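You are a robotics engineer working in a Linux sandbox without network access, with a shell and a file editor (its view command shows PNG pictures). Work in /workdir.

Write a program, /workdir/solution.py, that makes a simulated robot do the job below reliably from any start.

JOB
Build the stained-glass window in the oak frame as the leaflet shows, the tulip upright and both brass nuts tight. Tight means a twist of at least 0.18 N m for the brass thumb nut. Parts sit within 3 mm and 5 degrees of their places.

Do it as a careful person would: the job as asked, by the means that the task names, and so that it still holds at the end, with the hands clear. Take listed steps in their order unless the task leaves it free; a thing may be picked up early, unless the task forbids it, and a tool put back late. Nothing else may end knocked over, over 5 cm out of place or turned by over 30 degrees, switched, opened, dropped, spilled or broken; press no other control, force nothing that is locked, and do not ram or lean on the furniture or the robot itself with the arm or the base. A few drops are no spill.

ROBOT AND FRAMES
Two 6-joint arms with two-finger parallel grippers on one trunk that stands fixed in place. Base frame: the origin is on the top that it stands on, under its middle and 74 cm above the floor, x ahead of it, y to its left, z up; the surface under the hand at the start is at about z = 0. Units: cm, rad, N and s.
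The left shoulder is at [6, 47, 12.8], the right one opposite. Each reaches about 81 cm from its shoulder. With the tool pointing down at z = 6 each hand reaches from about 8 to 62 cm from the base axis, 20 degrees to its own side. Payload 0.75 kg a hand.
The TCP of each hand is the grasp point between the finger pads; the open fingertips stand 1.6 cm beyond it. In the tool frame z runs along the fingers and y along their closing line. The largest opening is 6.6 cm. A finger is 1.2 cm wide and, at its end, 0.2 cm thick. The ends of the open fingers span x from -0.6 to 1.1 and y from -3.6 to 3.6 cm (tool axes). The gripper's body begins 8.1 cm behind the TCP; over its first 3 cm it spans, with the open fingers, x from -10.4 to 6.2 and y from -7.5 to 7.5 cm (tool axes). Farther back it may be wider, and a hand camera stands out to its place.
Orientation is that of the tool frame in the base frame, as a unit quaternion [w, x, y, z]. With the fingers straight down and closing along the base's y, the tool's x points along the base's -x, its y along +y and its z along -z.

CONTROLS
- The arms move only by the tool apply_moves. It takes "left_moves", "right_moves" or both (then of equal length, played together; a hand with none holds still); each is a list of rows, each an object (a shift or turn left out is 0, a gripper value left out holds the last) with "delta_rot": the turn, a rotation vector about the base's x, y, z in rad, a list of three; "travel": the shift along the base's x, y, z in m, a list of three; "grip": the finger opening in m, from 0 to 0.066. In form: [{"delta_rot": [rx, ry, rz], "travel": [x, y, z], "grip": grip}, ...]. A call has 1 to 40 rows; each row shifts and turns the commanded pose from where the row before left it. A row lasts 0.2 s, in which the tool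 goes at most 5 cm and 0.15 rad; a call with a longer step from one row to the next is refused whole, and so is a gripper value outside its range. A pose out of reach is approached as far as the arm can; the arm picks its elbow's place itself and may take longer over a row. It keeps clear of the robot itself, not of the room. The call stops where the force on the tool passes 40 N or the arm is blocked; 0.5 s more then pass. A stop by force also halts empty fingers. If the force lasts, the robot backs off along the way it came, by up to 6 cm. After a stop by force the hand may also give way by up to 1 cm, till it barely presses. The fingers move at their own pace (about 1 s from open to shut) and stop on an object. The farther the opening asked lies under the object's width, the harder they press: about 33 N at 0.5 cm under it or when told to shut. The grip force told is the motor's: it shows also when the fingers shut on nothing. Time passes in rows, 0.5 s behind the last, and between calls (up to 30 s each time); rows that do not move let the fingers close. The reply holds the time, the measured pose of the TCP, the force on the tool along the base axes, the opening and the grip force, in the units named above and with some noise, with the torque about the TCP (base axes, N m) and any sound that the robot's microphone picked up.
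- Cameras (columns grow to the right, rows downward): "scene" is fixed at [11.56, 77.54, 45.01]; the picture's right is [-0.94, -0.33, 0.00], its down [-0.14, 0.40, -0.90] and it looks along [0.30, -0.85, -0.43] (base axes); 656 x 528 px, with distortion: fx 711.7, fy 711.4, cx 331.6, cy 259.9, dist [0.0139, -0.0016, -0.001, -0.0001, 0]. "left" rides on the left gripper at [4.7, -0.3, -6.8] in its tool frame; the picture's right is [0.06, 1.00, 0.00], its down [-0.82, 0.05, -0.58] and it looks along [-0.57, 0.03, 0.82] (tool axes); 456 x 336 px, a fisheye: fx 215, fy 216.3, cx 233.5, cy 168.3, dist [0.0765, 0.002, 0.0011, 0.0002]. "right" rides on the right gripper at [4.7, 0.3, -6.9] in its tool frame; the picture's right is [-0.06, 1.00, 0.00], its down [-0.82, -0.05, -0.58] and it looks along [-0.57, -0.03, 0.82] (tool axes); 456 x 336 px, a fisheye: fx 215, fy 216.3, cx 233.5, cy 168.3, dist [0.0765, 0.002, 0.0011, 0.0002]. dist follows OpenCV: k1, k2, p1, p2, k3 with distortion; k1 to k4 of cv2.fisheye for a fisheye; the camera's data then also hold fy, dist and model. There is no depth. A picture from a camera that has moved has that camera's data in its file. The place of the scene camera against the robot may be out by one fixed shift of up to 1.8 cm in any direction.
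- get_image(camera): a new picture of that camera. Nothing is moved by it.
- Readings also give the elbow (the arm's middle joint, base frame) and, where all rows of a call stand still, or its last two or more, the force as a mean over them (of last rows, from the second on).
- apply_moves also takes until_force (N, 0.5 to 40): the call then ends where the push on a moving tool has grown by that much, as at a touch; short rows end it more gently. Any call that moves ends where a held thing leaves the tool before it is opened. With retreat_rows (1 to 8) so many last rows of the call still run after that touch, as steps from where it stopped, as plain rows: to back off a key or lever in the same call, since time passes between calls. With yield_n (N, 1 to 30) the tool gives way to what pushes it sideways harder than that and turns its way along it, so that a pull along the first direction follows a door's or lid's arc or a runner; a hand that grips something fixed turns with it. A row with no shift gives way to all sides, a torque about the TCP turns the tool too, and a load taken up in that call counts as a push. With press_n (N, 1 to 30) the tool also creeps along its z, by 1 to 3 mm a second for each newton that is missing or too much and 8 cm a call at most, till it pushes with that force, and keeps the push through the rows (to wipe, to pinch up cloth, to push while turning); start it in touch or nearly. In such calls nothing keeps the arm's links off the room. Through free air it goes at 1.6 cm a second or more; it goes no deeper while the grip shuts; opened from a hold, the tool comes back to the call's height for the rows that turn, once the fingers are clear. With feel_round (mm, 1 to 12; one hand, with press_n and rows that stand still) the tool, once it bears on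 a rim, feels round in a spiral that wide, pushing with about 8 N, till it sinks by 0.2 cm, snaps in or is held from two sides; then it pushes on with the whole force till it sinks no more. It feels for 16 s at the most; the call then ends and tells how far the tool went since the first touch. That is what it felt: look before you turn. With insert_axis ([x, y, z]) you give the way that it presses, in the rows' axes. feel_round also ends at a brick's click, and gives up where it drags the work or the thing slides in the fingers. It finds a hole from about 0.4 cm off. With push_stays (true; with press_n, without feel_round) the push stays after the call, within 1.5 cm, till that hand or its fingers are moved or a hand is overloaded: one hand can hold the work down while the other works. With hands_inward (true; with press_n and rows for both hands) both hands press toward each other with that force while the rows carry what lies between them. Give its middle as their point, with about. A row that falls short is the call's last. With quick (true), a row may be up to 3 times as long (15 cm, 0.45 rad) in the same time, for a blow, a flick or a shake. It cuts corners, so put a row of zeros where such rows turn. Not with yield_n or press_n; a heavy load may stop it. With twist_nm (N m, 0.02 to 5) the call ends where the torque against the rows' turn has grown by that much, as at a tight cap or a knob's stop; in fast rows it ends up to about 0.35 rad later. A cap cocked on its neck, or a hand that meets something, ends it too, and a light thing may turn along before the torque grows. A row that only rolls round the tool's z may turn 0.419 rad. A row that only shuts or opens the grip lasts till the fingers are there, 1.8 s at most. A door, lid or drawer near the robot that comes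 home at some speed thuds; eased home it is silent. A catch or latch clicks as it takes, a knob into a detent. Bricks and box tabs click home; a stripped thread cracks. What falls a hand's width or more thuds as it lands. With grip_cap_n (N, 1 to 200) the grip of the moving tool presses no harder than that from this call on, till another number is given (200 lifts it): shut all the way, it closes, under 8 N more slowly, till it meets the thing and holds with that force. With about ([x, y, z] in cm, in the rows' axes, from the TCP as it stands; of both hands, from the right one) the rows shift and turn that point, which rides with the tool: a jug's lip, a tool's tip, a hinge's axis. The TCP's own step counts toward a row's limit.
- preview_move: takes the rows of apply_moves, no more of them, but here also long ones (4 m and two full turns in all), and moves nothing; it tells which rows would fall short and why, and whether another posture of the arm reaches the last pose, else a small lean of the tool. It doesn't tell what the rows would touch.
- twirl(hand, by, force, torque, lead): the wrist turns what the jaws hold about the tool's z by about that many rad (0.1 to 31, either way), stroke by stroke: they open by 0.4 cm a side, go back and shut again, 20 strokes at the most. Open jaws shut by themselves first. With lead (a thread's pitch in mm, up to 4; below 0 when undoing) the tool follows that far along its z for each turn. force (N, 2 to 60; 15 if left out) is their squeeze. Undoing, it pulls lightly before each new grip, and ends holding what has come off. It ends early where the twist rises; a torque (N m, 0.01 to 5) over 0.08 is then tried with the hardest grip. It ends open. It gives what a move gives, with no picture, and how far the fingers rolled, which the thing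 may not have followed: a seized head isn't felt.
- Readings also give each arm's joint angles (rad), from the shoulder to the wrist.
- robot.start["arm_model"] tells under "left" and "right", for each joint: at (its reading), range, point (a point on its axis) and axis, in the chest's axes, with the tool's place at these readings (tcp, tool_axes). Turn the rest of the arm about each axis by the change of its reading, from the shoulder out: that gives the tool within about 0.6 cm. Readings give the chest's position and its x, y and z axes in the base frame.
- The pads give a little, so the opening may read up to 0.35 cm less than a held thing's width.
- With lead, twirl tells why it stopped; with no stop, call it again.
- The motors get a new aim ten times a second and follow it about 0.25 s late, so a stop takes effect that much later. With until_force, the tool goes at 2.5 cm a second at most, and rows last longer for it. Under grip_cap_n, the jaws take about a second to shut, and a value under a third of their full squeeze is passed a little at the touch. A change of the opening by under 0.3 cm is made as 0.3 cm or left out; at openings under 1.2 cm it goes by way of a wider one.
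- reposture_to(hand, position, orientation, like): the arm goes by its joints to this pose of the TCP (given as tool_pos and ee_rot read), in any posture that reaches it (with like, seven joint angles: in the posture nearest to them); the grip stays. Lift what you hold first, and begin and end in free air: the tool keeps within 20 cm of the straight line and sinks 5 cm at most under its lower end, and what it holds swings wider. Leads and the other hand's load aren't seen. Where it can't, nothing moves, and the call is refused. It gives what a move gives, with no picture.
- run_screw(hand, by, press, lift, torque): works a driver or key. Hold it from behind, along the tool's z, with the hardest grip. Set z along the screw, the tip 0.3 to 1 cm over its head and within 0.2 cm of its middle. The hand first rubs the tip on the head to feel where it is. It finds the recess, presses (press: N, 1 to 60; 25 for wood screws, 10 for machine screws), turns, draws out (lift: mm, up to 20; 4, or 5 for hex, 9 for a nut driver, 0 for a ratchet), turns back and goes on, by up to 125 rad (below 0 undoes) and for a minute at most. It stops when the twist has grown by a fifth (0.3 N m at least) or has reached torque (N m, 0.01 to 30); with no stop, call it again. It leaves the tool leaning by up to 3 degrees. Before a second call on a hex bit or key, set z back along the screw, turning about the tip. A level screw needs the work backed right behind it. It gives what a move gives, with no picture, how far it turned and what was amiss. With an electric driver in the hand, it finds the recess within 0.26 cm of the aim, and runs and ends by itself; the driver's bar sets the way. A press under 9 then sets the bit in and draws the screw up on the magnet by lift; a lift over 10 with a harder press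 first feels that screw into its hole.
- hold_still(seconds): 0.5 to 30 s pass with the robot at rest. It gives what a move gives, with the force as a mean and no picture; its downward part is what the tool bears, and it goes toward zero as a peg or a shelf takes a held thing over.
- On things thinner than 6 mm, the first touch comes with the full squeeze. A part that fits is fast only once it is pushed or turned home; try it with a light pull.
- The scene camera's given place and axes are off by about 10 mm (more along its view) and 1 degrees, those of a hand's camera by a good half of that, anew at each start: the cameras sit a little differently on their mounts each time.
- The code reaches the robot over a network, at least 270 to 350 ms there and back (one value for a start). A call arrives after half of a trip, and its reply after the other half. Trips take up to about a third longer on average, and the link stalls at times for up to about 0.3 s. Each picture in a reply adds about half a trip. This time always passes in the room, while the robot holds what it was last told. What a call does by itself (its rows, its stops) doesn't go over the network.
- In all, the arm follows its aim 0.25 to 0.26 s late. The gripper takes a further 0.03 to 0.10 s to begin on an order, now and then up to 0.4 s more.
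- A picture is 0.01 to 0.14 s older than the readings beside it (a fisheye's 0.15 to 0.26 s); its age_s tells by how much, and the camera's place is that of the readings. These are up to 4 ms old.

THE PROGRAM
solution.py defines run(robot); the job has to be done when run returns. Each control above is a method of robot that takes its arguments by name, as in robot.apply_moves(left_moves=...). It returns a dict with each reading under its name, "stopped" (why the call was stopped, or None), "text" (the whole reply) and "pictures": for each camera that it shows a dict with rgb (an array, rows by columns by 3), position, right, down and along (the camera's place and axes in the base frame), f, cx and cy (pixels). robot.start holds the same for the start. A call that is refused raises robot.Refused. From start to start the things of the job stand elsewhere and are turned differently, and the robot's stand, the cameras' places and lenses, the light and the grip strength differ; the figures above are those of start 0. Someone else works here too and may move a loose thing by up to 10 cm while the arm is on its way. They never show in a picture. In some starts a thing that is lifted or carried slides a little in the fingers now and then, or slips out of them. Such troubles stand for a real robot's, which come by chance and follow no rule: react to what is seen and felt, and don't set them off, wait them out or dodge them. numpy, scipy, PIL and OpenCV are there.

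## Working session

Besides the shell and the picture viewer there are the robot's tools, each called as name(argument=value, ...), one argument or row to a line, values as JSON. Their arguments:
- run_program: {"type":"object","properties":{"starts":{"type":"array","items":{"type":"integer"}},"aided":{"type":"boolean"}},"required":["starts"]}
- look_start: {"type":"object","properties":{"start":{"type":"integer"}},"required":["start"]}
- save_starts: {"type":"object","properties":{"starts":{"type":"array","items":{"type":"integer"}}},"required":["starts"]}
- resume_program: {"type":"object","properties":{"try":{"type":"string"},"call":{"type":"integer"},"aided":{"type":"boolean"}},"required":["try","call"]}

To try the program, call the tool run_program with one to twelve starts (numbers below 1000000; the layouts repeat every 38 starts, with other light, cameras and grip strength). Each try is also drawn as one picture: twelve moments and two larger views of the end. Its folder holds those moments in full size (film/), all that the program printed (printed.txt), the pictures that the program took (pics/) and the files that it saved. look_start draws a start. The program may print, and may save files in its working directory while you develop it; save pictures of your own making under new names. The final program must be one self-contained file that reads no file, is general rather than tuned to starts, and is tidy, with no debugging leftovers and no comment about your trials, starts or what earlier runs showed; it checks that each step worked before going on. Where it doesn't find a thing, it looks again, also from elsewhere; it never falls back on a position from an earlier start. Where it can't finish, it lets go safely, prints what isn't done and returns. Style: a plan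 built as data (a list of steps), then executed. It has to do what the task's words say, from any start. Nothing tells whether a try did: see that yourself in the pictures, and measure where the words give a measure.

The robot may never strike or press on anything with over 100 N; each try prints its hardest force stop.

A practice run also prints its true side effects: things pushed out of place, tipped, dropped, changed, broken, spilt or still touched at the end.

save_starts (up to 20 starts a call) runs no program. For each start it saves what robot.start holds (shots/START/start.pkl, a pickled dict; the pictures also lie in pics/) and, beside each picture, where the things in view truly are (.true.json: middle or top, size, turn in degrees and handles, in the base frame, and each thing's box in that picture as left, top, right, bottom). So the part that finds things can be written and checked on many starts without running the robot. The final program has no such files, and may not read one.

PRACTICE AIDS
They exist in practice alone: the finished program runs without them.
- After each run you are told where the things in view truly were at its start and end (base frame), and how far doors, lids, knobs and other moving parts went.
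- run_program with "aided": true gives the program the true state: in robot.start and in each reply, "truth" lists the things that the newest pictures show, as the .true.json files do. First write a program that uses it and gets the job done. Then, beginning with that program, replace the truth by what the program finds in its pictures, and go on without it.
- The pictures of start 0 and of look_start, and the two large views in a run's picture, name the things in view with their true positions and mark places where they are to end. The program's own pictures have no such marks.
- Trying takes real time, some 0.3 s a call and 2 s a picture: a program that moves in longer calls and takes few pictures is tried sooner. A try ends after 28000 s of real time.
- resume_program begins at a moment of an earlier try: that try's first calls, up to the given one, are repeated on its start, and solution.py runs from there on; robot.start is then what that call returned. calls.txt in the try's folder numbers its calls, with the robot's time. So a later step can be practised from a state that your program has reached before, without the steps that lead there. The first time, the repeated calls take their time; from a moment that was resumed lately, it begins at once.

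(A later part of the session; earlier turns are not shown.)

```bash
cd /workdir && cat src/57_survey.py src/60_plan.py src/70_work.py src/90_run.py dev/h_1.py
```

```text
# ---------------------------------------------------------------- finding everything

SURVEY_SPOTS = {'left': ((30, 22), (45, 12), (32, -3), (18, 5), (30, 32)),
                'right': ((30, -8), (48, -15), (45, -42), (25, -45), (12, -22), (28, -25))}
PANE_COLOURS = {'blue pane': (0.07, 0.05), 'amber pane': (0.36, -0.46),
                'leaf pane': (0.13, -0.22), 'tulip pane': (0.41, -0.11)}


class Survey:
    """Looks over the whole table and enters the things in the world."""

    def __init__(self, world, driver, eyes):
        self.world, self.driver, self.eyes = world, driver, eyes
        self.frame, self.rack, self.board, self.leaflet = (world.add(kind) for kind in (FRAME, RACK, BOARD, LEAFLET))
        self.panes = [world.add(PANE, self.rack, shift(x, y, BOARD_TOP), spread(0.08, 0.03, 0.01, 0.4, 0.05, 0.3))
                      for x, y in RACK_PLACES]
        for x, y in HOLDER_PLACES:
            world.add(LONG, self.board, shift(x, y, BOARD_TOP), spread(0.04, 0.04, 0.01, 0.5, 0.5, 1.5))
        self.loose = [[world.add(kind) for _ in range(count)] for kind, count in ((RAIL, 1), (NUT, 2), (SHORT, 3))]

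    def sweep(self, arm, scatter=0.0):
        """Views from above of an arm's side of the table."""
        self.driver.park(arm.other)
        views = []
        for spot in SURVEY_SPOTS[arm.side]:
            point = np.r_[spot + RANDOM.normal(0, scatter, 2), 0.0]
            if self.eyes.go_to_see(arm, [point], (32, 44), (62, 89), lambda back: 25 * norm(back[:, :2]), scene=[]) is not None:
                views.append(self.eyes.snap(arm))
        return views

    def run(self, start):
        views = [self.eyes.snap(arm, start['pictures'][arm.side]) for arm in self.world.arms]
        for attempt in range(3):
            for arm in self.world.arms:
                own = self.sweep(arm, 4.0 * attempt)
                for view in own[:3]:
                    self.eyes.measure_fingers(view)
                views += own
            if self.enter(views):
                return
            views = views[-6:]
        raise Trouble('the frame, the rack or the strip board was not found')

    def enter(self, views):
        for stand in (self.frame, self.rack, self.board):
            if not stand.found and self.eyes.find([stand], views):
                for view in self.eyes.best_views(views, stand, 9)[3:]:
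                    self.eyes.measure(view, stand)
        if not (self.frame.found and self.rack.found and self.board.found and self.name_panes(views)):
            return False
        self.find_leaflet(views)
        self.find_walls(views)
        for things in self.loose:
            self.eyes.find(things, views)
        return True

    def name_panes(self, views):
        names = [step.part for step in PLAN if step.part in PANE_COLOURS]
        faces = [self.eyes.face_colours(pane, views) for pane in self.panes]
        if min(len(colours) for colours, _ in faces) < 60:
            return False
        misses = [[norm(colours.mean(0) - PANE_COLOURS[name]) ** 2 for name in names] for colours, _ in faces]
        for pane, index, face in zip(self.panes, linear_sum_assignment(misses)[1], faces):
            pane.name = names[index]
            set_upright(self.world, pane, *face)
        return True

    def find_leaflet(self, views):
        """The leaflet stands on the side of the paper's patch that faces the robot."""
        ground = Ground(list(map(self.eyes.aim, views)), self.world.shapes(), 0.0, PAPER, 0.5)
        _, labels, sizes, _ = cv2.connectedComponentsWithStats(np.uint8(ground.suits > 0.6))
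        if len(sizes) < 2 or sizes[1:, -1].max() < 300:
            return
        paper = ground.points[labels == 1 + sizes[1:, -1].argmax()]
        feet = []
        for heading in np.arange(-135, -45, 1.0) * DEG:
            local = carry(turn(Z, -heading), paper)
            feet.append((local[local[:, 1] < local[:, 1].min() + 1.5], heading))
        foot, heading = max(feet, key=lambda entry: len(entry[0]))
        place = turn(Z, heading) @ shift((foot[:, 0].min() + foot[:, 0].max()) / 2, foot[:, 1].min() + 9.6)
        self.world.reset(self.leaflet, None, place, spread(0.5, 0.5, 0.01, 0.03, 0.03, 1.0))

    def find_walls(self, views):
        """The walls stand just beyond where the table is seen to end."""
        ground = Ground(list(map(self.eyes.aim, views)), self.world.shapes(), 0.0, TABLE, 0.5)
        table, (x, y, _) = ground.suits > 0.6, ground.points.transpose(2, 0, 1)
        rows, columns = table.sum(1) > 30, (table & (y < 0)).sum(0) > 30
        self.world.room = room_shapes(y[rows].min() - 3.5, x[:, columns].max() - 0.5, self.rack.middle()[1] + 20)


def set_upright(world, pane, colours, heights):
    """Turns a pane's own axes over if its tulip or its leaves show that it stands on its head."""
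    marks = {'tulip pane': colours[:, 0], 'leaf pane': colours[:, 1]}.get(pane.name)
    if marks is not None and np.corrcoef(marks, heights)[0, 1] < -0.1:
        world.relabel(pane, half_turns(PANE_HEIGHT / 2)[1])


# ---------------------------------------------------------------- choosing grips

# A part comes straight down to its seat. `entry` is how high above it the part first meets its
# guides, and `drop` from how high it may be let go where the hand cannot follow it.
Seat = namedtuple('Seat', 'place entry drop')
Choice = namedtuple('Choice', 'cost arm grip')
HOVER, STAND_OFF, HAND_OVER_COST = 2.0, 5.0, 6.0
LIFTS = {'long strip': 4.0, 'pane': 3.0}


def opening_for(grip, room=2.0):
    return round(min(grip.width + room, WIDEST), 1)


def raised(places, heights):
    """Each of the poses at each of the heights above it."""
    return np.array([shift(z=height) for height in heights]) @ places[:, None]


def path_costs(arm, tools, obstacles, opening, margin):
    """For rows of poses: what each pose costs for being near an obstacle or a joint's limit."""
    joints = arm.joints_for(tools)
    room = joint_room(arm.side, joints)
    gaps, usable = np.full(room.shape, -1.0), (room > 0.02).all(1) & (np.ptp(joints, axis=1) < 1.5).all(1)
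    if usable.any():
        gaps[usable] = clearance(arm, joints[usable].reshape(-1, 6), obstacles, opening, cap=1.5).reshape(-1, tools.shape[1])
    return np.where(gaps > margin, 3.0 * (1 - np.minimum(room / 0.2, 1)) ** 2 + 1.5 * (1.5 - gaps) ** 2, np.inf)


class Planner:
    """Chooses hands and grips. It leaves the idle arm out of account, as that makes room when asked."""

    def __init__(self, world):
        self.world = world

    def surroundings(self, thing):
        return self.world.room + self.world.shapes([thing])

    def picks(self, thing, arm):
        """For each of the kind's grips the best way to take the thing with it from where it rests."""
        kind, obstacles, result = thing.kind, self.surroundings(thing), []
        for width in dict.fromkeys(grip.width for grip in kind.grips):
            group = [grip for grip in kind.grips if grip.width == width]
            holds = np.array([twin @ grip.tool for grip in group for twin in kind.twins])
            tools = thing.world() @ holds
            way = np.stack([tools @ shift(z=-STAND_OFF), tools @ shift(z=-STAND_OFF / 2), tools,
                            shift(z=LIFTS.get(kind.name, 2.0)) @ tools], 1)
            costs = path_costs(arm, way, obstacles, opening_for(group[0]), 0.03).mean(1) + 1.5 * (1 + tools[:, 2, 2])
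            for grip, own, options in zip(group, costs.reshape(len(group), -1), holds.reshape(len(group), -1, 4, 4)):
                result.append((grip, Choice(own.min() + grip.cost, arm, grip._replace(tool=options[own.argmin()]))))
        order = {id(grip): choice for grip, choice in result}
        return [order[id(grip)] for grip in kind.grips]

    def placings(self, thing, seat, arm, grips):
        """For each grip: the cost of seating the thing, its pose there, and how high above that it is let go."""
        kind, obstacles = thing.kind, self.surroundings(thing)
        places = seat.place @ np.array(kind.twins)
        heights = np.r_[np.arange(0, min(seat.drop, seat.entry) + 0.1, 0.5), seat.entry, seat.entry + HOVER]
        result = [(np.inf, None, None)] * len(grips)
        for width in dict.fromkeys(grip.width for grip in grips):
            group = [number for number, grip in enumerate(grips) if grip.width == width and grip.places]
            if not group:
                continue
            tools = np.array([place @ grips[number].tool for number in group for place in places])
            costs = path_costs(arm, raised(tools, heights), obstacles, width + 0.4, 0.15)
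            worst = np.maximum.accumulate(costs[:, ::-1], 1)[:, :1:-1] + heights[:-2]
            total = (worst.min(1) + 2.0 * (1 + tools[:, 2, 2]) * (kind is not LONG)).reshape(len(group), -1)
            for row, number in enumerate(group):
                twin = total[row].argmin()
                result[number] = total[row, twin], places[twin], heights[worst[row * len(places) + twin].argmin()]
        return result

    def second_grips(self, thing, held, grip):
        """The ways in which another hand can take a grip beside the one that holds."""
        tools = np.array(thing.kind.twins) @ grip.tool
        tools = tools[norm(carry(tools, -12 * Z[None])[:, 0] - carry(held.tool, -12 * Z)) > 15]
        giver, hand = [(hand_shape(opening_for(held, 1.0)), held.tool)], hand_shape(opening_for(grip))
        for back in (0, 2, 4):
            if len(tools):
                tools = tools[shape_clearance(hand, tools @ shift(z=-back), giver, 1.0) > 0.5]
        return [grip._replace(tool=tool) for tool in tools]

    def meeting(self, thing, giver, held, grip, count=2500):
        """The giver's readings at which the other hand can take the thing with that grip; or None."""
        taker, obstacles = giver.other, self.surroundings(thing)
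        spots = RANDOM.uniform((14, -22, 16), (40, 22, 42), (count, 3))
        places = poses(Rotation.random(count, RANDOM).as_matrix(), spots) @ shift(*-thing.kind.shape.middle)
        givers = giver.joints_for(places @ held.tool)
        takers = taker.joints_for(np.stack([places @ grip.tool, places @ grip.tool @ shift(z=-STAND_OFF)], 1))
        room = np.minimum(joint_room(giver.side, givers), joint_room(taker.side, takers).min(1))
        for index in np.argsort(-np.minimum(room, 0.35) + 0.002 * way_between(givers, giver.joints))[:40]:
            load = thing.kind.shape, invert(held.tool)
            if (room[index] > 0.08 and clearance(giver, givers[index, None], obstacles, load=load)[0] > 2.9
                    and clearance(taker, takers[index], obstacles + giver.shapes(givers[index])[:2]).min() > 2.9):
                return givers[index]
        return None

    def takeover(self, thing, giver, held, costs, limit=np.inf):
        """The best grip for the other hand, given what each would cost it later, and where the hands meet."""
        options = ((costs[number], grip) for number in np.argsort(costs) if costs[number] < limit
                   for grip in self.second_grips(thing, held, thing.kind.grips[number]))
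        for cost, grip in itertools.islice(options, 6):
            joints = self.meeting(thing, giver, held, grip)
            if joints is not None:
                return Choice(cost, giver.other, grip), joints
        return None, None

    def seating_costs(self, thing, seat, arm):
        grips = thing.kind.grips
        return np.array([cost + grip.cost for grip, (cost, _, _) in zip(grips, self.placings(thing, seat, arm, grips))])

    def first_grip(self, thing, seat):
        """The hand and grip to take a thing with: one that also seats it, or else one to hand it over from."""
        picks = {arm: self.picks(thing, arm) for arm in self.world.arms}
        seating = {arm: self.seating_costs(thing, seat, arm) for arm in self.world.arms}
        best = min((choice._replace(cost=choice.cost + later) for arm in picks
                    for choice, later in zip(picks[arm], seating[arm])), key=lambda choice: choice.cost)
        for arm in picks:
            least = seating[arm.other].min() + HAND_OVER_COST
            for choice in sorted(picks[arm], key=lambda choice: choice.cost):
                if not choice.cost + least < best.cost:
                    break
                limit = best.cost - choice.cost - HAND_OVER_COST
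                second, _ = self.takeover(thing, arm, choice.grip, seating[arm.other], limit)
                if second:
                    best = choice._replace(cost=choice.cost + second.cost + HAND_OVER_COST)
        if not np.isfinite(best.cost):
            raise Trouble(f'no hand can bring the {thing.name} to its place')
        return best


# ---------------------------------------------------------------- the work

class Hands:
    """Takes things, passes them from hand to hand and lets them go."""

    def __init__(self, world, driver, eyes, planner):
        self.world, self.driver, self.eyes, self.planner = world, driver, eyes, planner

    def look(self, arm, *things):
        view = self.eyes.snap(arm)
        return [self.eyes.measure(view, thing).quality for thing in things]

    def in_hand(self, thing, *sigmas):
        """A covariance for a held thing from deviations in the tool's axes."""
        to_thing = adjoint(invert(thing.place) @ shift(*PAD))
        return to_thing @ spread(*sigmas) @ to_thing.T

    def close_on(self, thing, arm, grip):
        """Brings the open fingers from the stand-off round a thing and shuts them."""
        base = [thing.parent] if thing.parent and thing.parent.kind else []
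        for back in (STAND_OFF, 2.6):
            self.driver.glide(arm, thing.world() @ grip.tool @ shift(z=-back))
            view = self.eyes.snap(arm)
            self.eyes.measure_fingers(view)
            if [self.eyes.measure(view, seen).quality for seen in base + [thing]][-1] < 0.4:
                raise Trouble(f'the {thing.name} is not seen where it was')
        for _ in range(3):
            target = thing.world() @ grip.tool
            self.driver.glide(arm, target, 0.8)
            if norm(target[:3, 3] - arm.world()[:3, 3]) < 0.18:
                break
        self.driver.grip(arm, 0.0)
        if not max(grip.width - 0.45, 0.12) < arm.opening < grip.width + 0.3:
            raise Trouble(f'the fingers missed the {thing.name}')
        off = twist_of(invert(grip.tool) @ invert(thing.world()) @ arm.world()) * (1, 0, 1, 0, 1, 0)
        arm.load, arm.grip = thing, grip
        self.world.reset(thing, arm, invert(grip.tool @ twisted(off)), np.zeros((6, 6)))
        self.world.loosen(thing, self.in_hand(thing, 0.12, 0.03, 0.12, 1.0, 2.0, 1.0))
        for stand in base:
            self.world.loosen(stand, spread(0.3, 0.3, 0, 0, 0, 1.5))

    def take(self, thing, arm, grip):
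        self.driver.park(arm.other)
        self.driver.grip(arm, opening_for(grip))
        self.driver.travel(arm, arm.joints_for(thing.world() @ grip.tool @ shift(z=-STAND_OFF)))
        self.close_on(thing, arm, grip)
        self.driver.glide(arm, shift(z=LIFTS.get(thing.kind.name, 2.0)) @ arm.world())
        self.check_hold(arm)

    def check_hold(self, arm):
        """Looks where the held thing now sits in the fingers, and gives that view."""
        thing = arm.load
        if arm.opening < max(arm.grip.width - 0.5, 0.12):
            raise Trouble(f'the {thing.name} has slipped out')
        view = self.eyes.snap(arm)
        for scale in (1, 6):
            self.world.loosen(thing, self.in_hand(thing, *scale * np.array([0.04, 0, 0.04]), 0.2, 0.6 * scale, 0.2))
            if self.eyes.measure(view, thing).quality > 0.45:
                break
        return view

    def held_grip(self, arm):
        return arm.grip._replace(tool=invert(arm.load.place))

    def let_go(self, arm, parent, room=0.8):
        self.driver.grip(arm, opening_for(arm.grip, room))
        self.world.attach(arm.load, parent)
        arm.load = None

    def back_off(self, arm, distance):
        """Draws the hand away, the clearest way between straight back and straight up."""
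        tool, obstacles = arm.world(), self.world.obstacles(arm)
        ways = [unit(share * Z - (1 - share) * tool[:3, 2]) for share in (0, 0.25, 0.5, 0.75, 1)]
        marks = []
        for way in ways:
            joints = straight(arm, tool, shift(*way * distance) @ tool)[1:]
            gaps = clearance(arm, joints, obstacles, cap=1.0)
            marks.append(gaps.min() + gaps.mean() + 20 * min(joint_room(arm.side, joints).min(), 0))
        self.driver.glide(arm, shift(*ways[np.argmax(marks)] * distance) @ tool, 1.5)

    def hand_over(self, thing, grip, meeting):
        giver = thing.parent
        taker = giver.other
        self.driver.park(taker)
        self.driver.travel(giver, meeting)
        self.check_hold(giver)
        self.driver.grip(taker, opening_for(grip))
        self.driver.travel(taker, taker.joints_for(thing.world() @ grip.tool @ shift(z=-STAND_OFF)))
        self.close_on(thing, taker, grip)
        giver.load = None
        self.driver.grip(giver, opening_for(giver.grip, 1.5))
        self.driver.glide(giver, giver.world() @ shift(z=-STAND_OFF))
        self.check_hold(taker)


class Builder:
    """Carries out the steps of the plan."""

    def __init__(self, robot):
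        self.robot, self.world = robot, World(robot.start)
        self.driver = Driver(robot, self.world)
        self.eyes = Eyes(robot, self.world, self.driver)
        self.planner = Planner(self.world)
        self.hands = Hands(self.world, self.driver, self.eyes, self.planner)
        self.survey = Survey(self.world, self.driver, self.eyes)
        self.frame = self.survey.frame

    def seat(self, step):
        height, place = step.place[2, 3], self.frame.world() @ step.place
        if step.action == 'stand':
            return Seat(place, BASE_TOP - height, 0)
        if step.action == 'slide':
            return Seat(place, POST_TOP - height + (0.6 if step.part == SHORT.name else 0), 11 if height < 11.1 else 2)
        return Seat(place, STUD_TOP - height, 0)

    def fetch(self, step):
        """Brings a part for the step into a hand that can seat it."""
        seat = self.seat(step)
        parts = [thing for thing in self.world.things if thing.name == step.part and not thing.built and thing.known()]
        choices = []
        for part in parts:
            with contextlib.suppress(Trouble):
                choices.append((self.planner.first_grip(part, seat), part))
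        if not choices:
            raise Trouble(f'no {step.part} is within reach')
        choice, part = min(choices, key=lambda entry: entry[0].cost)
        self.hands.take(part, choice.arm, choice.grip)
        arm, held = choice.arm, self.hands.held_grip(choice.arm)
        own = self.planner.placings(part, seat, arm, [held])[0][0]
        second, meeting = self.planner.takeover(part, arm, held, self.planner.seating_costs(part, seat, arm.other),
                                                own - HAND_OVER_COST)
        if second:
            self.hands.hand_over(part, second.grip, meeting)
        return part

    def built(self):
        return [thing for thing in self.world.things if thing.built]

    def watch(self, part):
        """Looks at the held part and the frame with both cameras."""
        arm = part.parent
        views = [self.hands.check_hold(arm)] + ([self.eyes.snap(arm.other)] if self.watching else [])
        for view in views:
            for thing in [self.frame] + [thing for thing in self.built() if thing.kind in (LONG, RAIL)]:
                self.eyes.measure(view, thing)
            if view.arm is not arm:
                self.eyes.measure(view, part)

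    def goal(self, step, part, height):
        """The tool's pose that holds the part so high over its place."""
        place = self.frame.world() @ shift(z=height) @ step.place
        return place @ invert(part.place)

    def bring_over(self, step, part):
        """Takes the part over its place and the other camera to where it sees it enter."""
        arm, seat = part.parent, self.seat(step)
        cost, place, release = self.planner.placings(part, seat, arm, [self.hands.held_grip(arm)])[0]
        if not np.isfinite(cost):
            raise Trouble(f'the {part.name} cannot be seated as it is held')
        self.world.relabel(part, invert(invert(seat.place) @ place))
        self.driver.park(arm.other)
        self.driver.travel(arm, arm.joints_for(self.goal(step, part, seat.entry + HOVER)))
        ends = part.kind.shape.bounds[:, 0] * (0.9 if part.kind is not NUT else 0)
        points = carry(seat.place, np.array([(x, 0, seat.entry + 0.3) for x in ends]))
        own = unit(arm.camera.world()[:3, 3] - points.mean(0))
        keep_off = [shape for height in (seat.entry, (seat.entry + release) / 2, release)
                    for shape in arm.shapes(arm.joints_for(self.goal(step, part, height)))]
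        across = seat.place[:3, 1] * (step.action != 'stand')
        self.driver.grip(arm.other, WIDEST)
        self.watching = self.eyes.go_to_see(
            arm.other, points, (14, 38), (10, 65), lambda back: 8 * (back @ own) ** 2 - 8 * (back @ across) ** 2, keep_off,
            self.world.shapes([part])) is not None
        return seat, release

    def miss(self, step, part):
        """How far the part's lower ends lie beside their way down, along and across the window."""
        ends = np.array([(x, 0, part.kind.shape.bounds[0, 2]) for x in part.kind.shape.bounds[:, 0]])
        off = carry(invert(self.goal(step, part, 0) @ part.place) @ part.world(), ends) - ends
        return off


# ---------------------------------------------------------------- the plan

# A step names what is done with which part, and the part's place in the frame.
Step = namedtuple('Step', 'action part place')
COLUMN, STRIP_LEVEL = 2 * SOCKET_U, BASE_TOP + PANE_HEIGHT + WEB / 2
PLAN = [
    Step('stand', 'long strip', shift(-SOCKET_U, 0, SOCKET_FLOOR)),
    Step('stand', 'long strip', shift(SOCKET_U, 0, SOCKET_FLOOR)),
    Step('slide', 'blue pane', shift(-COLUMN, 0, BASE_TOP)),
    Step('slide', 'leaf pane', shift(0, 0, BASE_TOP)),
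    Step('slide', 'blue pane', shift(COLUMN, 0, BASE_TOP)),
    Step('slide', 'short strip', shift(-COLUMN, 0, STRIP_LEVEL)),
    Step('slide', 'short strip', shift(0, 0, STRIP_LEVEL)),
    Step('slide', 'short strip', shift(COLUMN, 0, STRIP_LEVEL)),
    Step('slide', 'amber pane', shift(-COLUMN, 0, STRIP_LEVEL + WEB / 2)),
    Step('slide', 'tulip pane', shift(0, 0, STRIP_LEVEL + WEB / 2)),
    Step('slide', 'amber pane', shift(COLUMN, 0, STRIP_LEVEL + WEB / 2)),
    Step('cap', 'top rail', shift(0, 0, POST_TOP)),
    Step('screw', 'brass nut', shift(-STUD_U, 0, POST_TOP + RAIL_HEIGHT)),
    Step('screw', 'brass nut', shift(STUD_U, 0, POST_TOP + RAIL_HEIGHT)),
]
def run(robot):
    robot=Recorder(robot);B=Builder(robot);S=Spy(B);D=B.driver
    B.survey.run(robot.start);dump(B,0);S.on=True
    try:
      for k,step in enumerate(PLAN[:5]):
        part=B.fetch(step);arm=part.parent;log('held',step.part,arm.side,arm.opening,twist_of(arm.grip.tool@part.place));dump(B,(k,'held'))
        seat,release=B.bring_over(step,part);log('over',release,B.watching);B.watch(part);dump(B,(k,'over'))
        def st(tag): m=B.miss(step,part);log(tag,robot.n,m[:,0].mean(),m[:,1],'z',m[:,2]-seat.entry,'F',np.array(robot.last.get(arm.side+'_mean force',robot.last[arm.side+'_ft_force'])))
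        st('hover');ok=False
        for attempt in range(5):
            for j in range(3):
                D.settle(arm,B.goal(step,part,seat.entry+.4),-Z);st(' settle')
                if j==0: B.watch(part);st(' seen  ')
                if np.abs(B.miss(step,part)[:,:2]).max()<.05: break
            D.follow(arm,straight(arm,arm.world(),B.goal(step,part,seat.entry-.5),5)[1:],touching=True);st(' plunge')
            if B.miss(step,part)[:,2].mean()<seat.entry-.25: ok=True;break
            B.watch(part);st(' seen  ');B.world.loosen(B.frame,spread(.03,.03,0,0,0,.1))
        if not ok: break
        B.watch(part);st(' seen in')
        D.glide(arm,B.goal(step,part,release+.1),1.0,touching=True,until_force=12);st(' down')
        B.watch(part);st(' seen down')
        B.hands.let_go(arm,B.frame);B.hands.back_off(arm,5);part.built=True
        B.world.loosen(B.frame,spread(.05,.05,0,0,0,.2))
        B.world.reset(part,B.frame,step.place,spread(.04,.04,.05,1,1,1.5) if k<2 else spread(.08,.08,.2,.5,.3,1))
        for a in (arm,arm.other): B.hands.look(a,B.frame,*B.built())
        log('placed',twist_of(invert(step.place)@part.place)*[1,1,1,57.3,57.3,57.3],truth_of(B,step.part.split()[0],part.middle()));dump(B,(k+1))
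    except Trouble as e: log('TROUBLE',e);print(e)
    S.flush()
```

```bash
cd /workdir && cat dev/ck.py dev/rec.py dev/build.py dev/id1.py dev/id2.py dev/core.py dev/tr.py dev/lay2.py dev/ov.py dev/fk.py dev/fake.py
```

```text
import os
def log(*a):
    with open('log.txt','a') as f: print(*[np.round(x,2) if isinstance(x,(np.ndarray,float,np.floating)) else x for x in a],file=f)
np.set_printoptions(precision=2,suppress=True,linewidth=200)
def dump(B,tag):
    """checkpoint for resume_program"""
    W=B.world;P=W.parts();ix={id(p):i for i,p in enumerate(P)}
    enc=lambda v:('#',ix[id(v)]) if isinstance(v,Body) else ('g',tuple(v)) if isinstance(v,Grip) else ('v',v)
    d=dict(cov=W.covariance,parts=[{k:enc(v) for k,v in vars(p).items() if k!='kind'} for p in P],room=(W.room[1][0].bounds[1,1],W.room[2][0].bounds[0,0],W.room[3][0].bounds[0,1]),start=getattr(B,'start0',None) or B.robot.start,tag=tag)
    pickle.dump(d,open(f'ck_{B.robot.n+getattr(B,"n0",0)}.pkl','wb'));log('CK',B.robot.n+getattr(B,'n0',0),tag,'t=%.0f cpu=%.0f'%(B.robot.last['time'],time.process_time()))
def load(robot,path):
    d=pickle.load(open(path,'rb'));st=robot.start;robot.start=d['start'];B=Builder(robot);robot.start=st;B.start0=d['start'];B.n0=int(path.split('ck_')[1][:-4])
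    W=B.world;P=W.parts();W.covariance=d['cov'];W.room=room_shapes(*d['room'])
    for p,vs in zip(P,d['parts']): vars(p).update({k:P[v] if t=='#' else Grip(*v) if t=='g' else v for k,(t,v) in vs.items()})
    return B,d['tag']
class Spy:
    """logs fits and saves overlays"""
    def __init__(s,B):
        s.B=B;E=B.eyes;m=E.measure;s.n=0;s.view=None;s.txt='';s.on=False;sn=E.snap
        def measure(view,thing,*a,**k):
            r=m(view,thing,*a,**k)
            if view is s.view: s.txt+=' %s%.2f'%(thing.name[:2],r.quality)
            return r
        def snap(arm,*a):
            s.flush();s.view=sn(arm,*a);s.txt='';s.call=B.robot.n+getattr(B,'n0',0);s.state=None;return s.view
        E.measure=measure;E.snap=snap;pl=B.driver.play
        def play(*a,**k):
            s.flush();r=pl(*a,**k)
            if not r: log('  STOP',B.robot.n+getattr(B,'n0',0),B.robot.last['stopped'],B.robot.last['text'][:300].replace('\n',' '))
            t=B.robot.last['text']
            if 'hear' in t or 'sound' in t or 'thud' in t or 'click' in t or 'crack' in t: log('  SOUND',[l for l in t.split('\n') if any(w in l for w in('hear','sound','thud','click','crack'))])
            return r
        B.driver.play=play
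    def flush(s):
        v=s.view;s.view=None
        if v is None or not s.on: return
        s.B.eyes.aim(v);items=s.B.world.shapes();pts=[]
        for k,(sh,p) in enumerate(items):
            if norm(carry(p,sh.middle)-v.pose[:3,3])<45: pts.append(Outline(v,sh,p,[i for i in items if i[1] is not p],gap=3).projected(p)[0])
        os.makedirs('ov',exist_ok=True);pickle.dump((cv2.imencode('.png',v.rgb)[1],pts,f'{s.call}{v.arm.side[0]}'+s.txt),open(f'ov/{s.call}.pkl','wb'));log('  pic',s.call,v.arm.side[0],s.txt)
def truth_of(B,name,near):
    r=B.robot.r.get_image(camera='scene');B.robot.n+=1;c=[t for t in r.get('truth',[]) if name in t['name']]
    return c and (lambda t:(t['centre'],t['yaw'],t['tilt'],t['foot_top_z']))(min(c,key=lambda t:norm(np.array(t['centre'])-near)))
import pickle,time
class Recorder:
    """logs calls (pictures as png) to rec.pkl"""
    def __init__(s,robot):
        s.r=robot;s.start=robot.start;s.Refused=robot.Refused;s.f=open('rec.pkl','wb');s.n=0;s.last=robot.start;s.put('start',{},robot.start);s.pics=0
    def put(s,name,k,r):
        r=dict(r)
        if r.get('pictures'): r['pictures']={c:{**p,'rgb':cv2.imencode('.png',p['rgb'])[1]} for c,p in r['pictures'].items() if c!='scene' or name!='start'}
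        pickle.dump((name,k,r),s.f);s.f.flush()
    def __getattr__(s,name):
        def call(**k):
            r=getattr(s.r,name)(**k);s.n+=1;s.put(name,k,r)
            if name=='get_image': s.pics+=1
            elif name!='preview_move': s.last=r
            return r
        return call
"""build.py [dev hook files...] -> solution.py"""
import glob,sys
s=''.join(open(f).read() for f in sorted(glob.glob('/workdir/src/*.py')))
for f in sys.argv[1:]: s+='\n\n'+open('/workdir/dev/'+f).read()
open('/workdir/solution.py','w').write(s);compile(s,'solution.py','exec');print(s.count('\n'),'lines')
from replay import *
import glob
def series(run):
    R=records(run);out={h:[] for h in SHOULDERS};C={h:tool_reading(h,R[0][2]) for h in SHOULDERS};ok={h:True for h in C};seg={h:0 for h in C}
    prev={h:solve_joints(h,C[h]) for h in C}
    for n,(name,k,r) in enumerate(R):
        if name!='apply_moves': continue
        for h in C:
            if h+'_moves' not in k: continue
            path=[solve_joints(h,C[h])]
            for row in k[h+'_moves']:
                C[h]=pose(turn(np.array(row.get('delta_rot',[0,0,0.])),1.)[:3,:3]@C[h][:3,:3],C[h][:3,3]+100*np.array(row.get('travel',[0,0,0.])));path.append(solve_joints(h,C[h]))
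            q=solve_joints(h,tool_reading(h,r))
            if r['stopped'] or 'out of reach' in r['text']: ok[h]=False
            if ok[h]: out[h].append(dict(n=n,path=np.array(path),q=q,q0=prev[h],F=np.array(r.get(h+'_mean force',r[h+'_ft_force'])),M=np.array(r[h+'_wrist_torque']),until='until_force' in k))
            prev[h]=q
    return out
def plot(panels,f='/workdir/tmp/s.png',n=3,w=440,hh=300):
    ims=[]
    for title,x,y,c in panels:
        im=np.full((hh,w,3),255,np.uint8);x0,x1=np.min(x),np.max(x)+1e-9;y0,y1=np.percentile(y,[.5,99.5]);y1+=1e-9
        for a,b,k in zip(x,y,c): cv2.circle(im,(int(20+(a-x0)/(x1-x0)*(w-30)),int(hh-20-(b-y0)/(y1-y0)*(hh-45))),2,[(200,0,0),(0,0,220),(0,160,0),(150,150,150),(200,0,200),(0,160,200)][int(k)%6],-1)
        cv2.putText(im,'%s x[%.2f,%.2f] y[%.1f,%.1f]'%(title,x0,x1,y0,y1),(4,14),0,.45,(0,0,0));cv2.rectangle(im,(0,0),(w-1,hh-1),(0,0,0));ims.append(im)
    sheet(ims,n,f)
def lever(h,q):
    "gravity torque of a rough mass model, per joint (N m)"
    L=link_poses(h,q)[0];T=joint_twists(L);tau=np.zeros(6)
    for link,c,m in((UPPER,(1,0,17),.9),(FORE,(0,0,15),.8),(TOOL,(-1,0,-12),.9)):
        p=carry(L[link],np.array(c,float));tau[:link+1]+=(m*9.81*(T[:3].T+np.cross(T[3:].T,p))[:,2]/100)[:link+1]
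    return tau
def lastdir(path,band=.012):
    d=np.zeros(6)
    for j in range(6):
        back=path[-1,j]-path[::-1,j];k=np.flatnonzero(np.abs(back)>band*[1,3,2,1.5,1.5,1.5][j])
        if len(k) and (np.sign(back[k[0]])*back[:k[0]]>-.002).all(): d[j]=np.sign(back[k[0]])
    return d
if __name__=='__main__':
    run=sys.argv[1];S=series(run);P=[]
    for h in sys.argv[2:]:
        s=S[h];print(h,len(s));E=np.array([e['path'][-1]-e['q'] for e in s])*1e3;G=np.array([lever(h,e['q']) for e in s]);Dd=np.array([lastdir(e['path']) for e in s])
        for j in range(6): P.append((f'{h} j{j}',G[:,j] if j in(1,2,3,4) else np.arange(len(s)),E[:,j],np.where(Dd[:,j]>0,1,np.where(Dd[:,j]<0,0,3))))
    plot(P)
from id1 import *
run=sys.argv[1];S=series(run);P=[]
ck=pickle.load(open(sorted(glob.glob(f'/workdir/runs/{run}/ck_*.pkl'),key=lambda f:int(f.split('ck_')[1][:-4]))[-1],'rb'))
off={p['side'][1]:p['offsets'][1] for p in ck['parts'] if 'side' in p};print({h:o*1e3 for h,o in off.items()})
for h in ('left','right'):
    s=S[h];C=[tool_pose(h,e['path'][-1]) for e in s]
    for nm,o in (('read',0),('true',off[h])):
        T=[tool_pose(h,e['q']+o) for e in s];d=np.array([np.r_[(c[:3,3]-t[:3,3])*10,twist_of(c@invert(t))[3:]*1e3] for c,t in zip(C,T)]);dl=np.array([twist_of(invert(t)@c)[3:]*1e3 for c,t in zip(C,T)])
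        n=np.tile([e['n'] for e in s],3);k=np.repeat([1,2,0],len(s))
        P+=[(f'{h} {nm} pos mm',n,d[:,:3].T.ravel(),k),(f'{h} {nm} rot base',n,d[:,3:].T.ravel(),k),(f'{h} {nm} rot tool',n,dl.T.ravel(),k)]
plot(P,hh=240)
"""loads the src modules into one namespace, plus drawing helpers"""
import glob,pickle,time,sys,os
os.environ.setdefault('OPENBLAS_NUM_THREADS','1')
for _f in sorted(glob.glob('/workdir/src/*.py')): exec(compile(open(_f).read(),_f,'exec'))
np.set_printoptions(precision=2,suppress=True,linewidth=200)
def rq(r,h):
    j=r[h+'_joint angles']; s=-1 if h=='left' else 1
    return np.array([s*j[0],j[1],j[3],s*j[4],j[5],s*j[6]])
def rpose(r,h):
    w,x,y,z=r[h+'_ee_rot']; return pose(Rotation.from_quat([x,y,z,w]).as_matrix(),r[h+'_tool_pos'])
def draw(view,items,others=(),s=2,txt='',crop=None):
    im=cv2.resize(np.ascontiguousarray(view.rgb[:,:,::-1]),None,fx=s,fy=s,interpolation=cv2.INTER_CUBIC)
    cols=[(255,0,255),(255,255,0),(0,0,255),(0,255,255),(255,0,0),(0,255,0)]
    for k,(sh,pl) in enumerate(items):
        rp=view.robot_parts;view.robot_parts=[p for p in rp if p[1] is not pl]
        o=Outline(view,sh,pl,[i for i in list(items)+list(others) if i[1] is not pl],gap=6/s);view.robot_parts=rp
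        for u in o.projected(pl)[0]: cv2.circle(im,tuple(np.round(((u+.5)*s-.5)*8).astype(int).tolist()),6 if s<4 else 9,cols[k%6],-1,cv2.LINE_AA,3)
    if crop is not None:
        x,y,w,h=crop;x=int(np.clip(x-w/2,0,456-w));y=int(np.clip(y-h/2,0,336-h));im=im[y*s:(y+h)*s,x*s:(x+w)*s].copy()
    cv2.putText(im,txt,(5,18),0,.55,(0,0,0),4);cv2.putText(im,txt,(5,18),0,.55,(255,255,255),1);return im
def sheet(ims,n,f='/workdir/tmp/s.png'):
    ims=list(ims)
    while len(ims)%n: ims.append(ims[0]*0)
    cv2.imwrite(f,np.vstack([np.hstack(ims[i:i+n]) for i in range(0,len(ims),n)]))
import json,glob,pickle,numpy as np
def truth(i):
    out=[]
    for c in ['scene','left','right']:
        for t in json.load(open(f'/workdir/shots/{i}/pics/000_{c}.true.json'))['things']:
            if not any(o['name']==t['name'] and np.allclose(o['centre'],t['centre'],atol=.2) for o in out): out.append(t)
    return out
if __name__=='__main__':
  for i in range(38):
    T=truth(i)
    d=pickle.load(open(f'/workdir/shots/{i}/start.pkl','rb'))
    s=f'{i}: cam {np.round(d["pictures"]["scene"]["position"]).astype(int).tolist()} '
    for n,a in [('oak frame','F'),('long lead strip','L'),('short lead strip','S'),('top rail','R'),('brass thumb nut','N'),('tulip pane','T'),('window leaflet','W'),('strip board','B')]:
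        for t in T:
            if t['name']==n: s+=f" {a}({t['centre'][0]:.0f},{t['centre'][1]:.0f}"+(f",{t['centre'][2]}" if a in 'SRN' else '')+(f";{t['yaw']:.0f}" if a!='N' else '')+(f",t{t['tilt']}" if t['tilt'] else '')+')'
    print(s)
"""a world built from the truth of a layout, for planner tests"""
from core import *
from tr import truth
def tpose(t,dz=0): return shift(*t['centre'])@turn(Z,t['yaw']*DEG)@shift(z=dz)
SH={9:(0,-10),12:(-5,-10),14:(0,-20),21:(0,-5),28:(-5,-5),19:(0,-10),16:(0,-10),32:(0,-10)}
def world_of(i):
    st=pickle.load(open(f'/workdir/shots/{i}/start.pkl','rb'));W=World(st);T=truth(i);S=Survey(W,None,None);g=lambda n:[t for t in T if t['name']==n];C=np.zeros((6,6))
    W.reset(S.frame,None,tpose(g('oak frame')[0],-11),C)
    t=g('tulip pane')[0];W.reset(S.rack,None,tpose(t,-4.6)@shift(-4.3,8.5),C)
    for p,n in zip(S.panes,['blue','leaf','amber','tulip','amber','blue']): p.name=n+' pane'
    a,b=sorted(g('long lead strip'),key=lambda t:-t['centre'][1]);W.reset(S.board,None,tpose(a,-10)@shift(5.22,-10.26),C)
    sx,sy=SH.get(i,(0,0));W.reset(S.leaflet,None,shift(57+sx,max(S.rack.middle()[1]-3,5))@turn(Z,-np.pi/2),C)
    W.room=room_shapes(-59+sy,71+sx,S.rack.middle()[1]+20)
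    for ts,n in zip(S.loose,('top rail','brass thumb nut','short lead strip')):
        for th,t in zip(ts,g(n)):
            P=tpose(t)
            if t['tilt']>20: P=P@turn(X,t['tilt']*DEG)
            W.reset(th,None,P@shift(z={'top rail':-.45,'brass thumb nut':-1.5}.get(n,0)),C)
    return W,S
def seat_of(step,frame):
    z=step.place[2,3];P=frame.world()@step.place
    if step.action=='stand': return Seat(P,BASE_TOP-z,0)
    if step.action=='slide': return Seat(P,POST_TOP-z+(.6 if 'short' in step.part else 0),11 if z<11.1 else 2)
    return Seat(P,STUD_TOP-z,0)
if __name__=='__main__':
  for i in map(int,sys.argv[1:]):
    W,S=world_of(i);P=Planner(W);out=[];t0=time.process_time()
    for step in PLAN:
        seat=seat_of(step,S.frame);c=[t for t in W.things if t.name==step.part and not t.built and t.known()]
        if not c: out.append('-');continue
        th=c[0]
        try:
            ch=P.first_grip(th,seat);cost,pl,h=P.placings(th,seat,ch.arm,[ch.grip])[0];s=ch.arm.side[0];g=ch.grip
            sec=P.seating_costs(th,seat,ch.arm.other)
            if cost>sec.min()+HAND_OVER_COST:
                c2,j=P.takeover(th,ch.arm,ch.grip,sec)
                if c2: s+='>';g=c2.grip;cost,pl,h=P.placings(th,seat,c2.arm,[g])[0]
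            out.append('%s%s %.0f/%.0f/%d'%(step.part[0].upper(),s,ch.cost,h,np.arccos(-(pl@g.tool)[2,2].clip(-1,1))/DEG))
        except Trouble: out.append(step.part[0].upper()+' NONE')
        W.reset(th,S.frame,step.place,np.zeros((6,6)));th.built=True
    print(i,'%.0fs'%(time.process_time()-t0),' | '.join(out),flush=True)
"""ov.py run ncol scale call[:x,y,w,h] ... -> tmp/s.png (negative scale: no overlay)"""
import sys,pickle,cv2,numpy as np,glob
run,n,s=sys.argv[1],int(sys.argv[2]),float(sys.argv[3]);ims=[];plain=s<0;s=abs(s)
cols=[(255,0,255),(255,255,0),(0,0,255),(0,255,255),(255,0,0),(0,255,0)]
for a in sys.argv[4:]:
    c,*crop=a.split(':');png,pts,txt=pickle.load(open(f'/workdir/runs/{run}/ov/{c}.pkl','rb'))
    im=cv2.resize(cv2.imdecode(png,1)[:,:,::-1],None,fx=s,fy=s,interpolation=cv2.INTER_CUBIC)
    for k,P in enumerate([] if plain else pts):
        for u in P: cv2.circle(im,tuple(np.round(((u+.5)*s-.5)*8).astype(int).tolist()),5 if s<2 else 7,cols[k%6],-1,cv2.LINE_AA,3)
    if crop:
        x,y,w,h=map(int,crop[0].split(','));x=int(np.clip(x-w/2,0,456-w));y=int(np.clip(y-h/2,0,336-h));im=im[int(y*s):int(y*s)+int(h*s),int(x*s):int(x*s)+int(w*s)].copy()
    cv2.putText(im,txt,(3,14),0,.45,(0,0,0),3);cv2.putText(im,txt,(3,14),0,.45,(255,255,255),1);ims.append(im)
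while len(ims)%n: ims.append(ims[0]*0)
cv2.imwrite('/workdir/tmp/s.png',np.vstack([np.hstack(ims[i:i+n]) for i in range(0,len(ims),n)]))
import os,pickle;os.makedirs('/workdir/tmp/fk',exist_ok=True);os.chdir('/workdir/tmp/fk')
exec(open('/workdir/solution.py').read());exec(open('/workdir/dev/fake.py').read())
import sys;sys.path.insert(0,'/workdir/dev');import lay2
def srun(s,start):
    W,S=lay2.world_of(0)
    for a,b in zip(s.world.things,W.things):
        a.name=b.name
        if b.found: s.world.reset(a,None,b.place,np.zeros((6,6)))
    s.world.room=room_shapes(-59,71,50)
Survey.run=srun;Eyes.measure=lambda s,v,t,e=0:Fit(0,0,0,.8,50);Eyes.measure_fingers=lambda s,v:0
g=Driver.grip
def grip(s,arm,o,**k): g(s,arm,o or (1.15 if arm.side=='right' else .35),**k)
Driver.grip=grip;truth_of=lambda *a:None
open('log.txt','w');run(Fake(0));print(open('log.txt').read()[-1500:])
"""a kinematic stand-in for the robot, for crash tests"""
class Fake:
    class Refused(Exception): pass
    def __init__(s,n):
        s.start=pickle.load(open(f'/workdir/shots/{n}/start.pkl','rb'));s.T={h:tool_reading(h,s.start) for h in SHOULDERS};s.g={h:6.6 for h in s.T};s.t=0
        s.M={h:invert(s.T[h])@camera_pose(s.start['pictures'][h]) for h in s.T}
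    def reply(s):
        r=dict(stopped=None,text='',time=s.t)
        for h,T in s.T.items(): r[h+'_tool_pos']=T[:3,3].copy();r[h+'_ee_rot']=np.roll(Rotation.from_matrix(T[:3,:3]).as_quat(),1);r[h+'_grip_width']=s.g[h];r[h+'_ft_force']=np.zeros(3);r[h+'_wrist_torque']=np.zeros(3)
        return r
    def apply_moves(s,**k):
        for h in s.T:
            for r in k.get(h+'_moves',[]):
                d=np.array(r.get('travel',[0,0,0]))*100;w=np.array(r.get('delta_rot',[0,0,0.]));assert norm(d)<=5 and norm(w)<=.15,(d,w)
                s.T[h]=pose(turn(w,1.)[:3,:3]@s.T[h][:3,:3],s.T[h][:3,3]+d);s.t+=.2
                if 'grip' in r: s.g[h]=r['grip']*100
        s.t+=.8;return s.reply()
    def get_image(s,camera):
        C=s.T[camera]@s.M[camera];s.t+=.5
        return {'pictures':{camera:{**s.start['pictures'][camera],'position':C[:3,3],'right':C[:3,0],'down':C[:3,1],'along':C[:3,2]}}}
```

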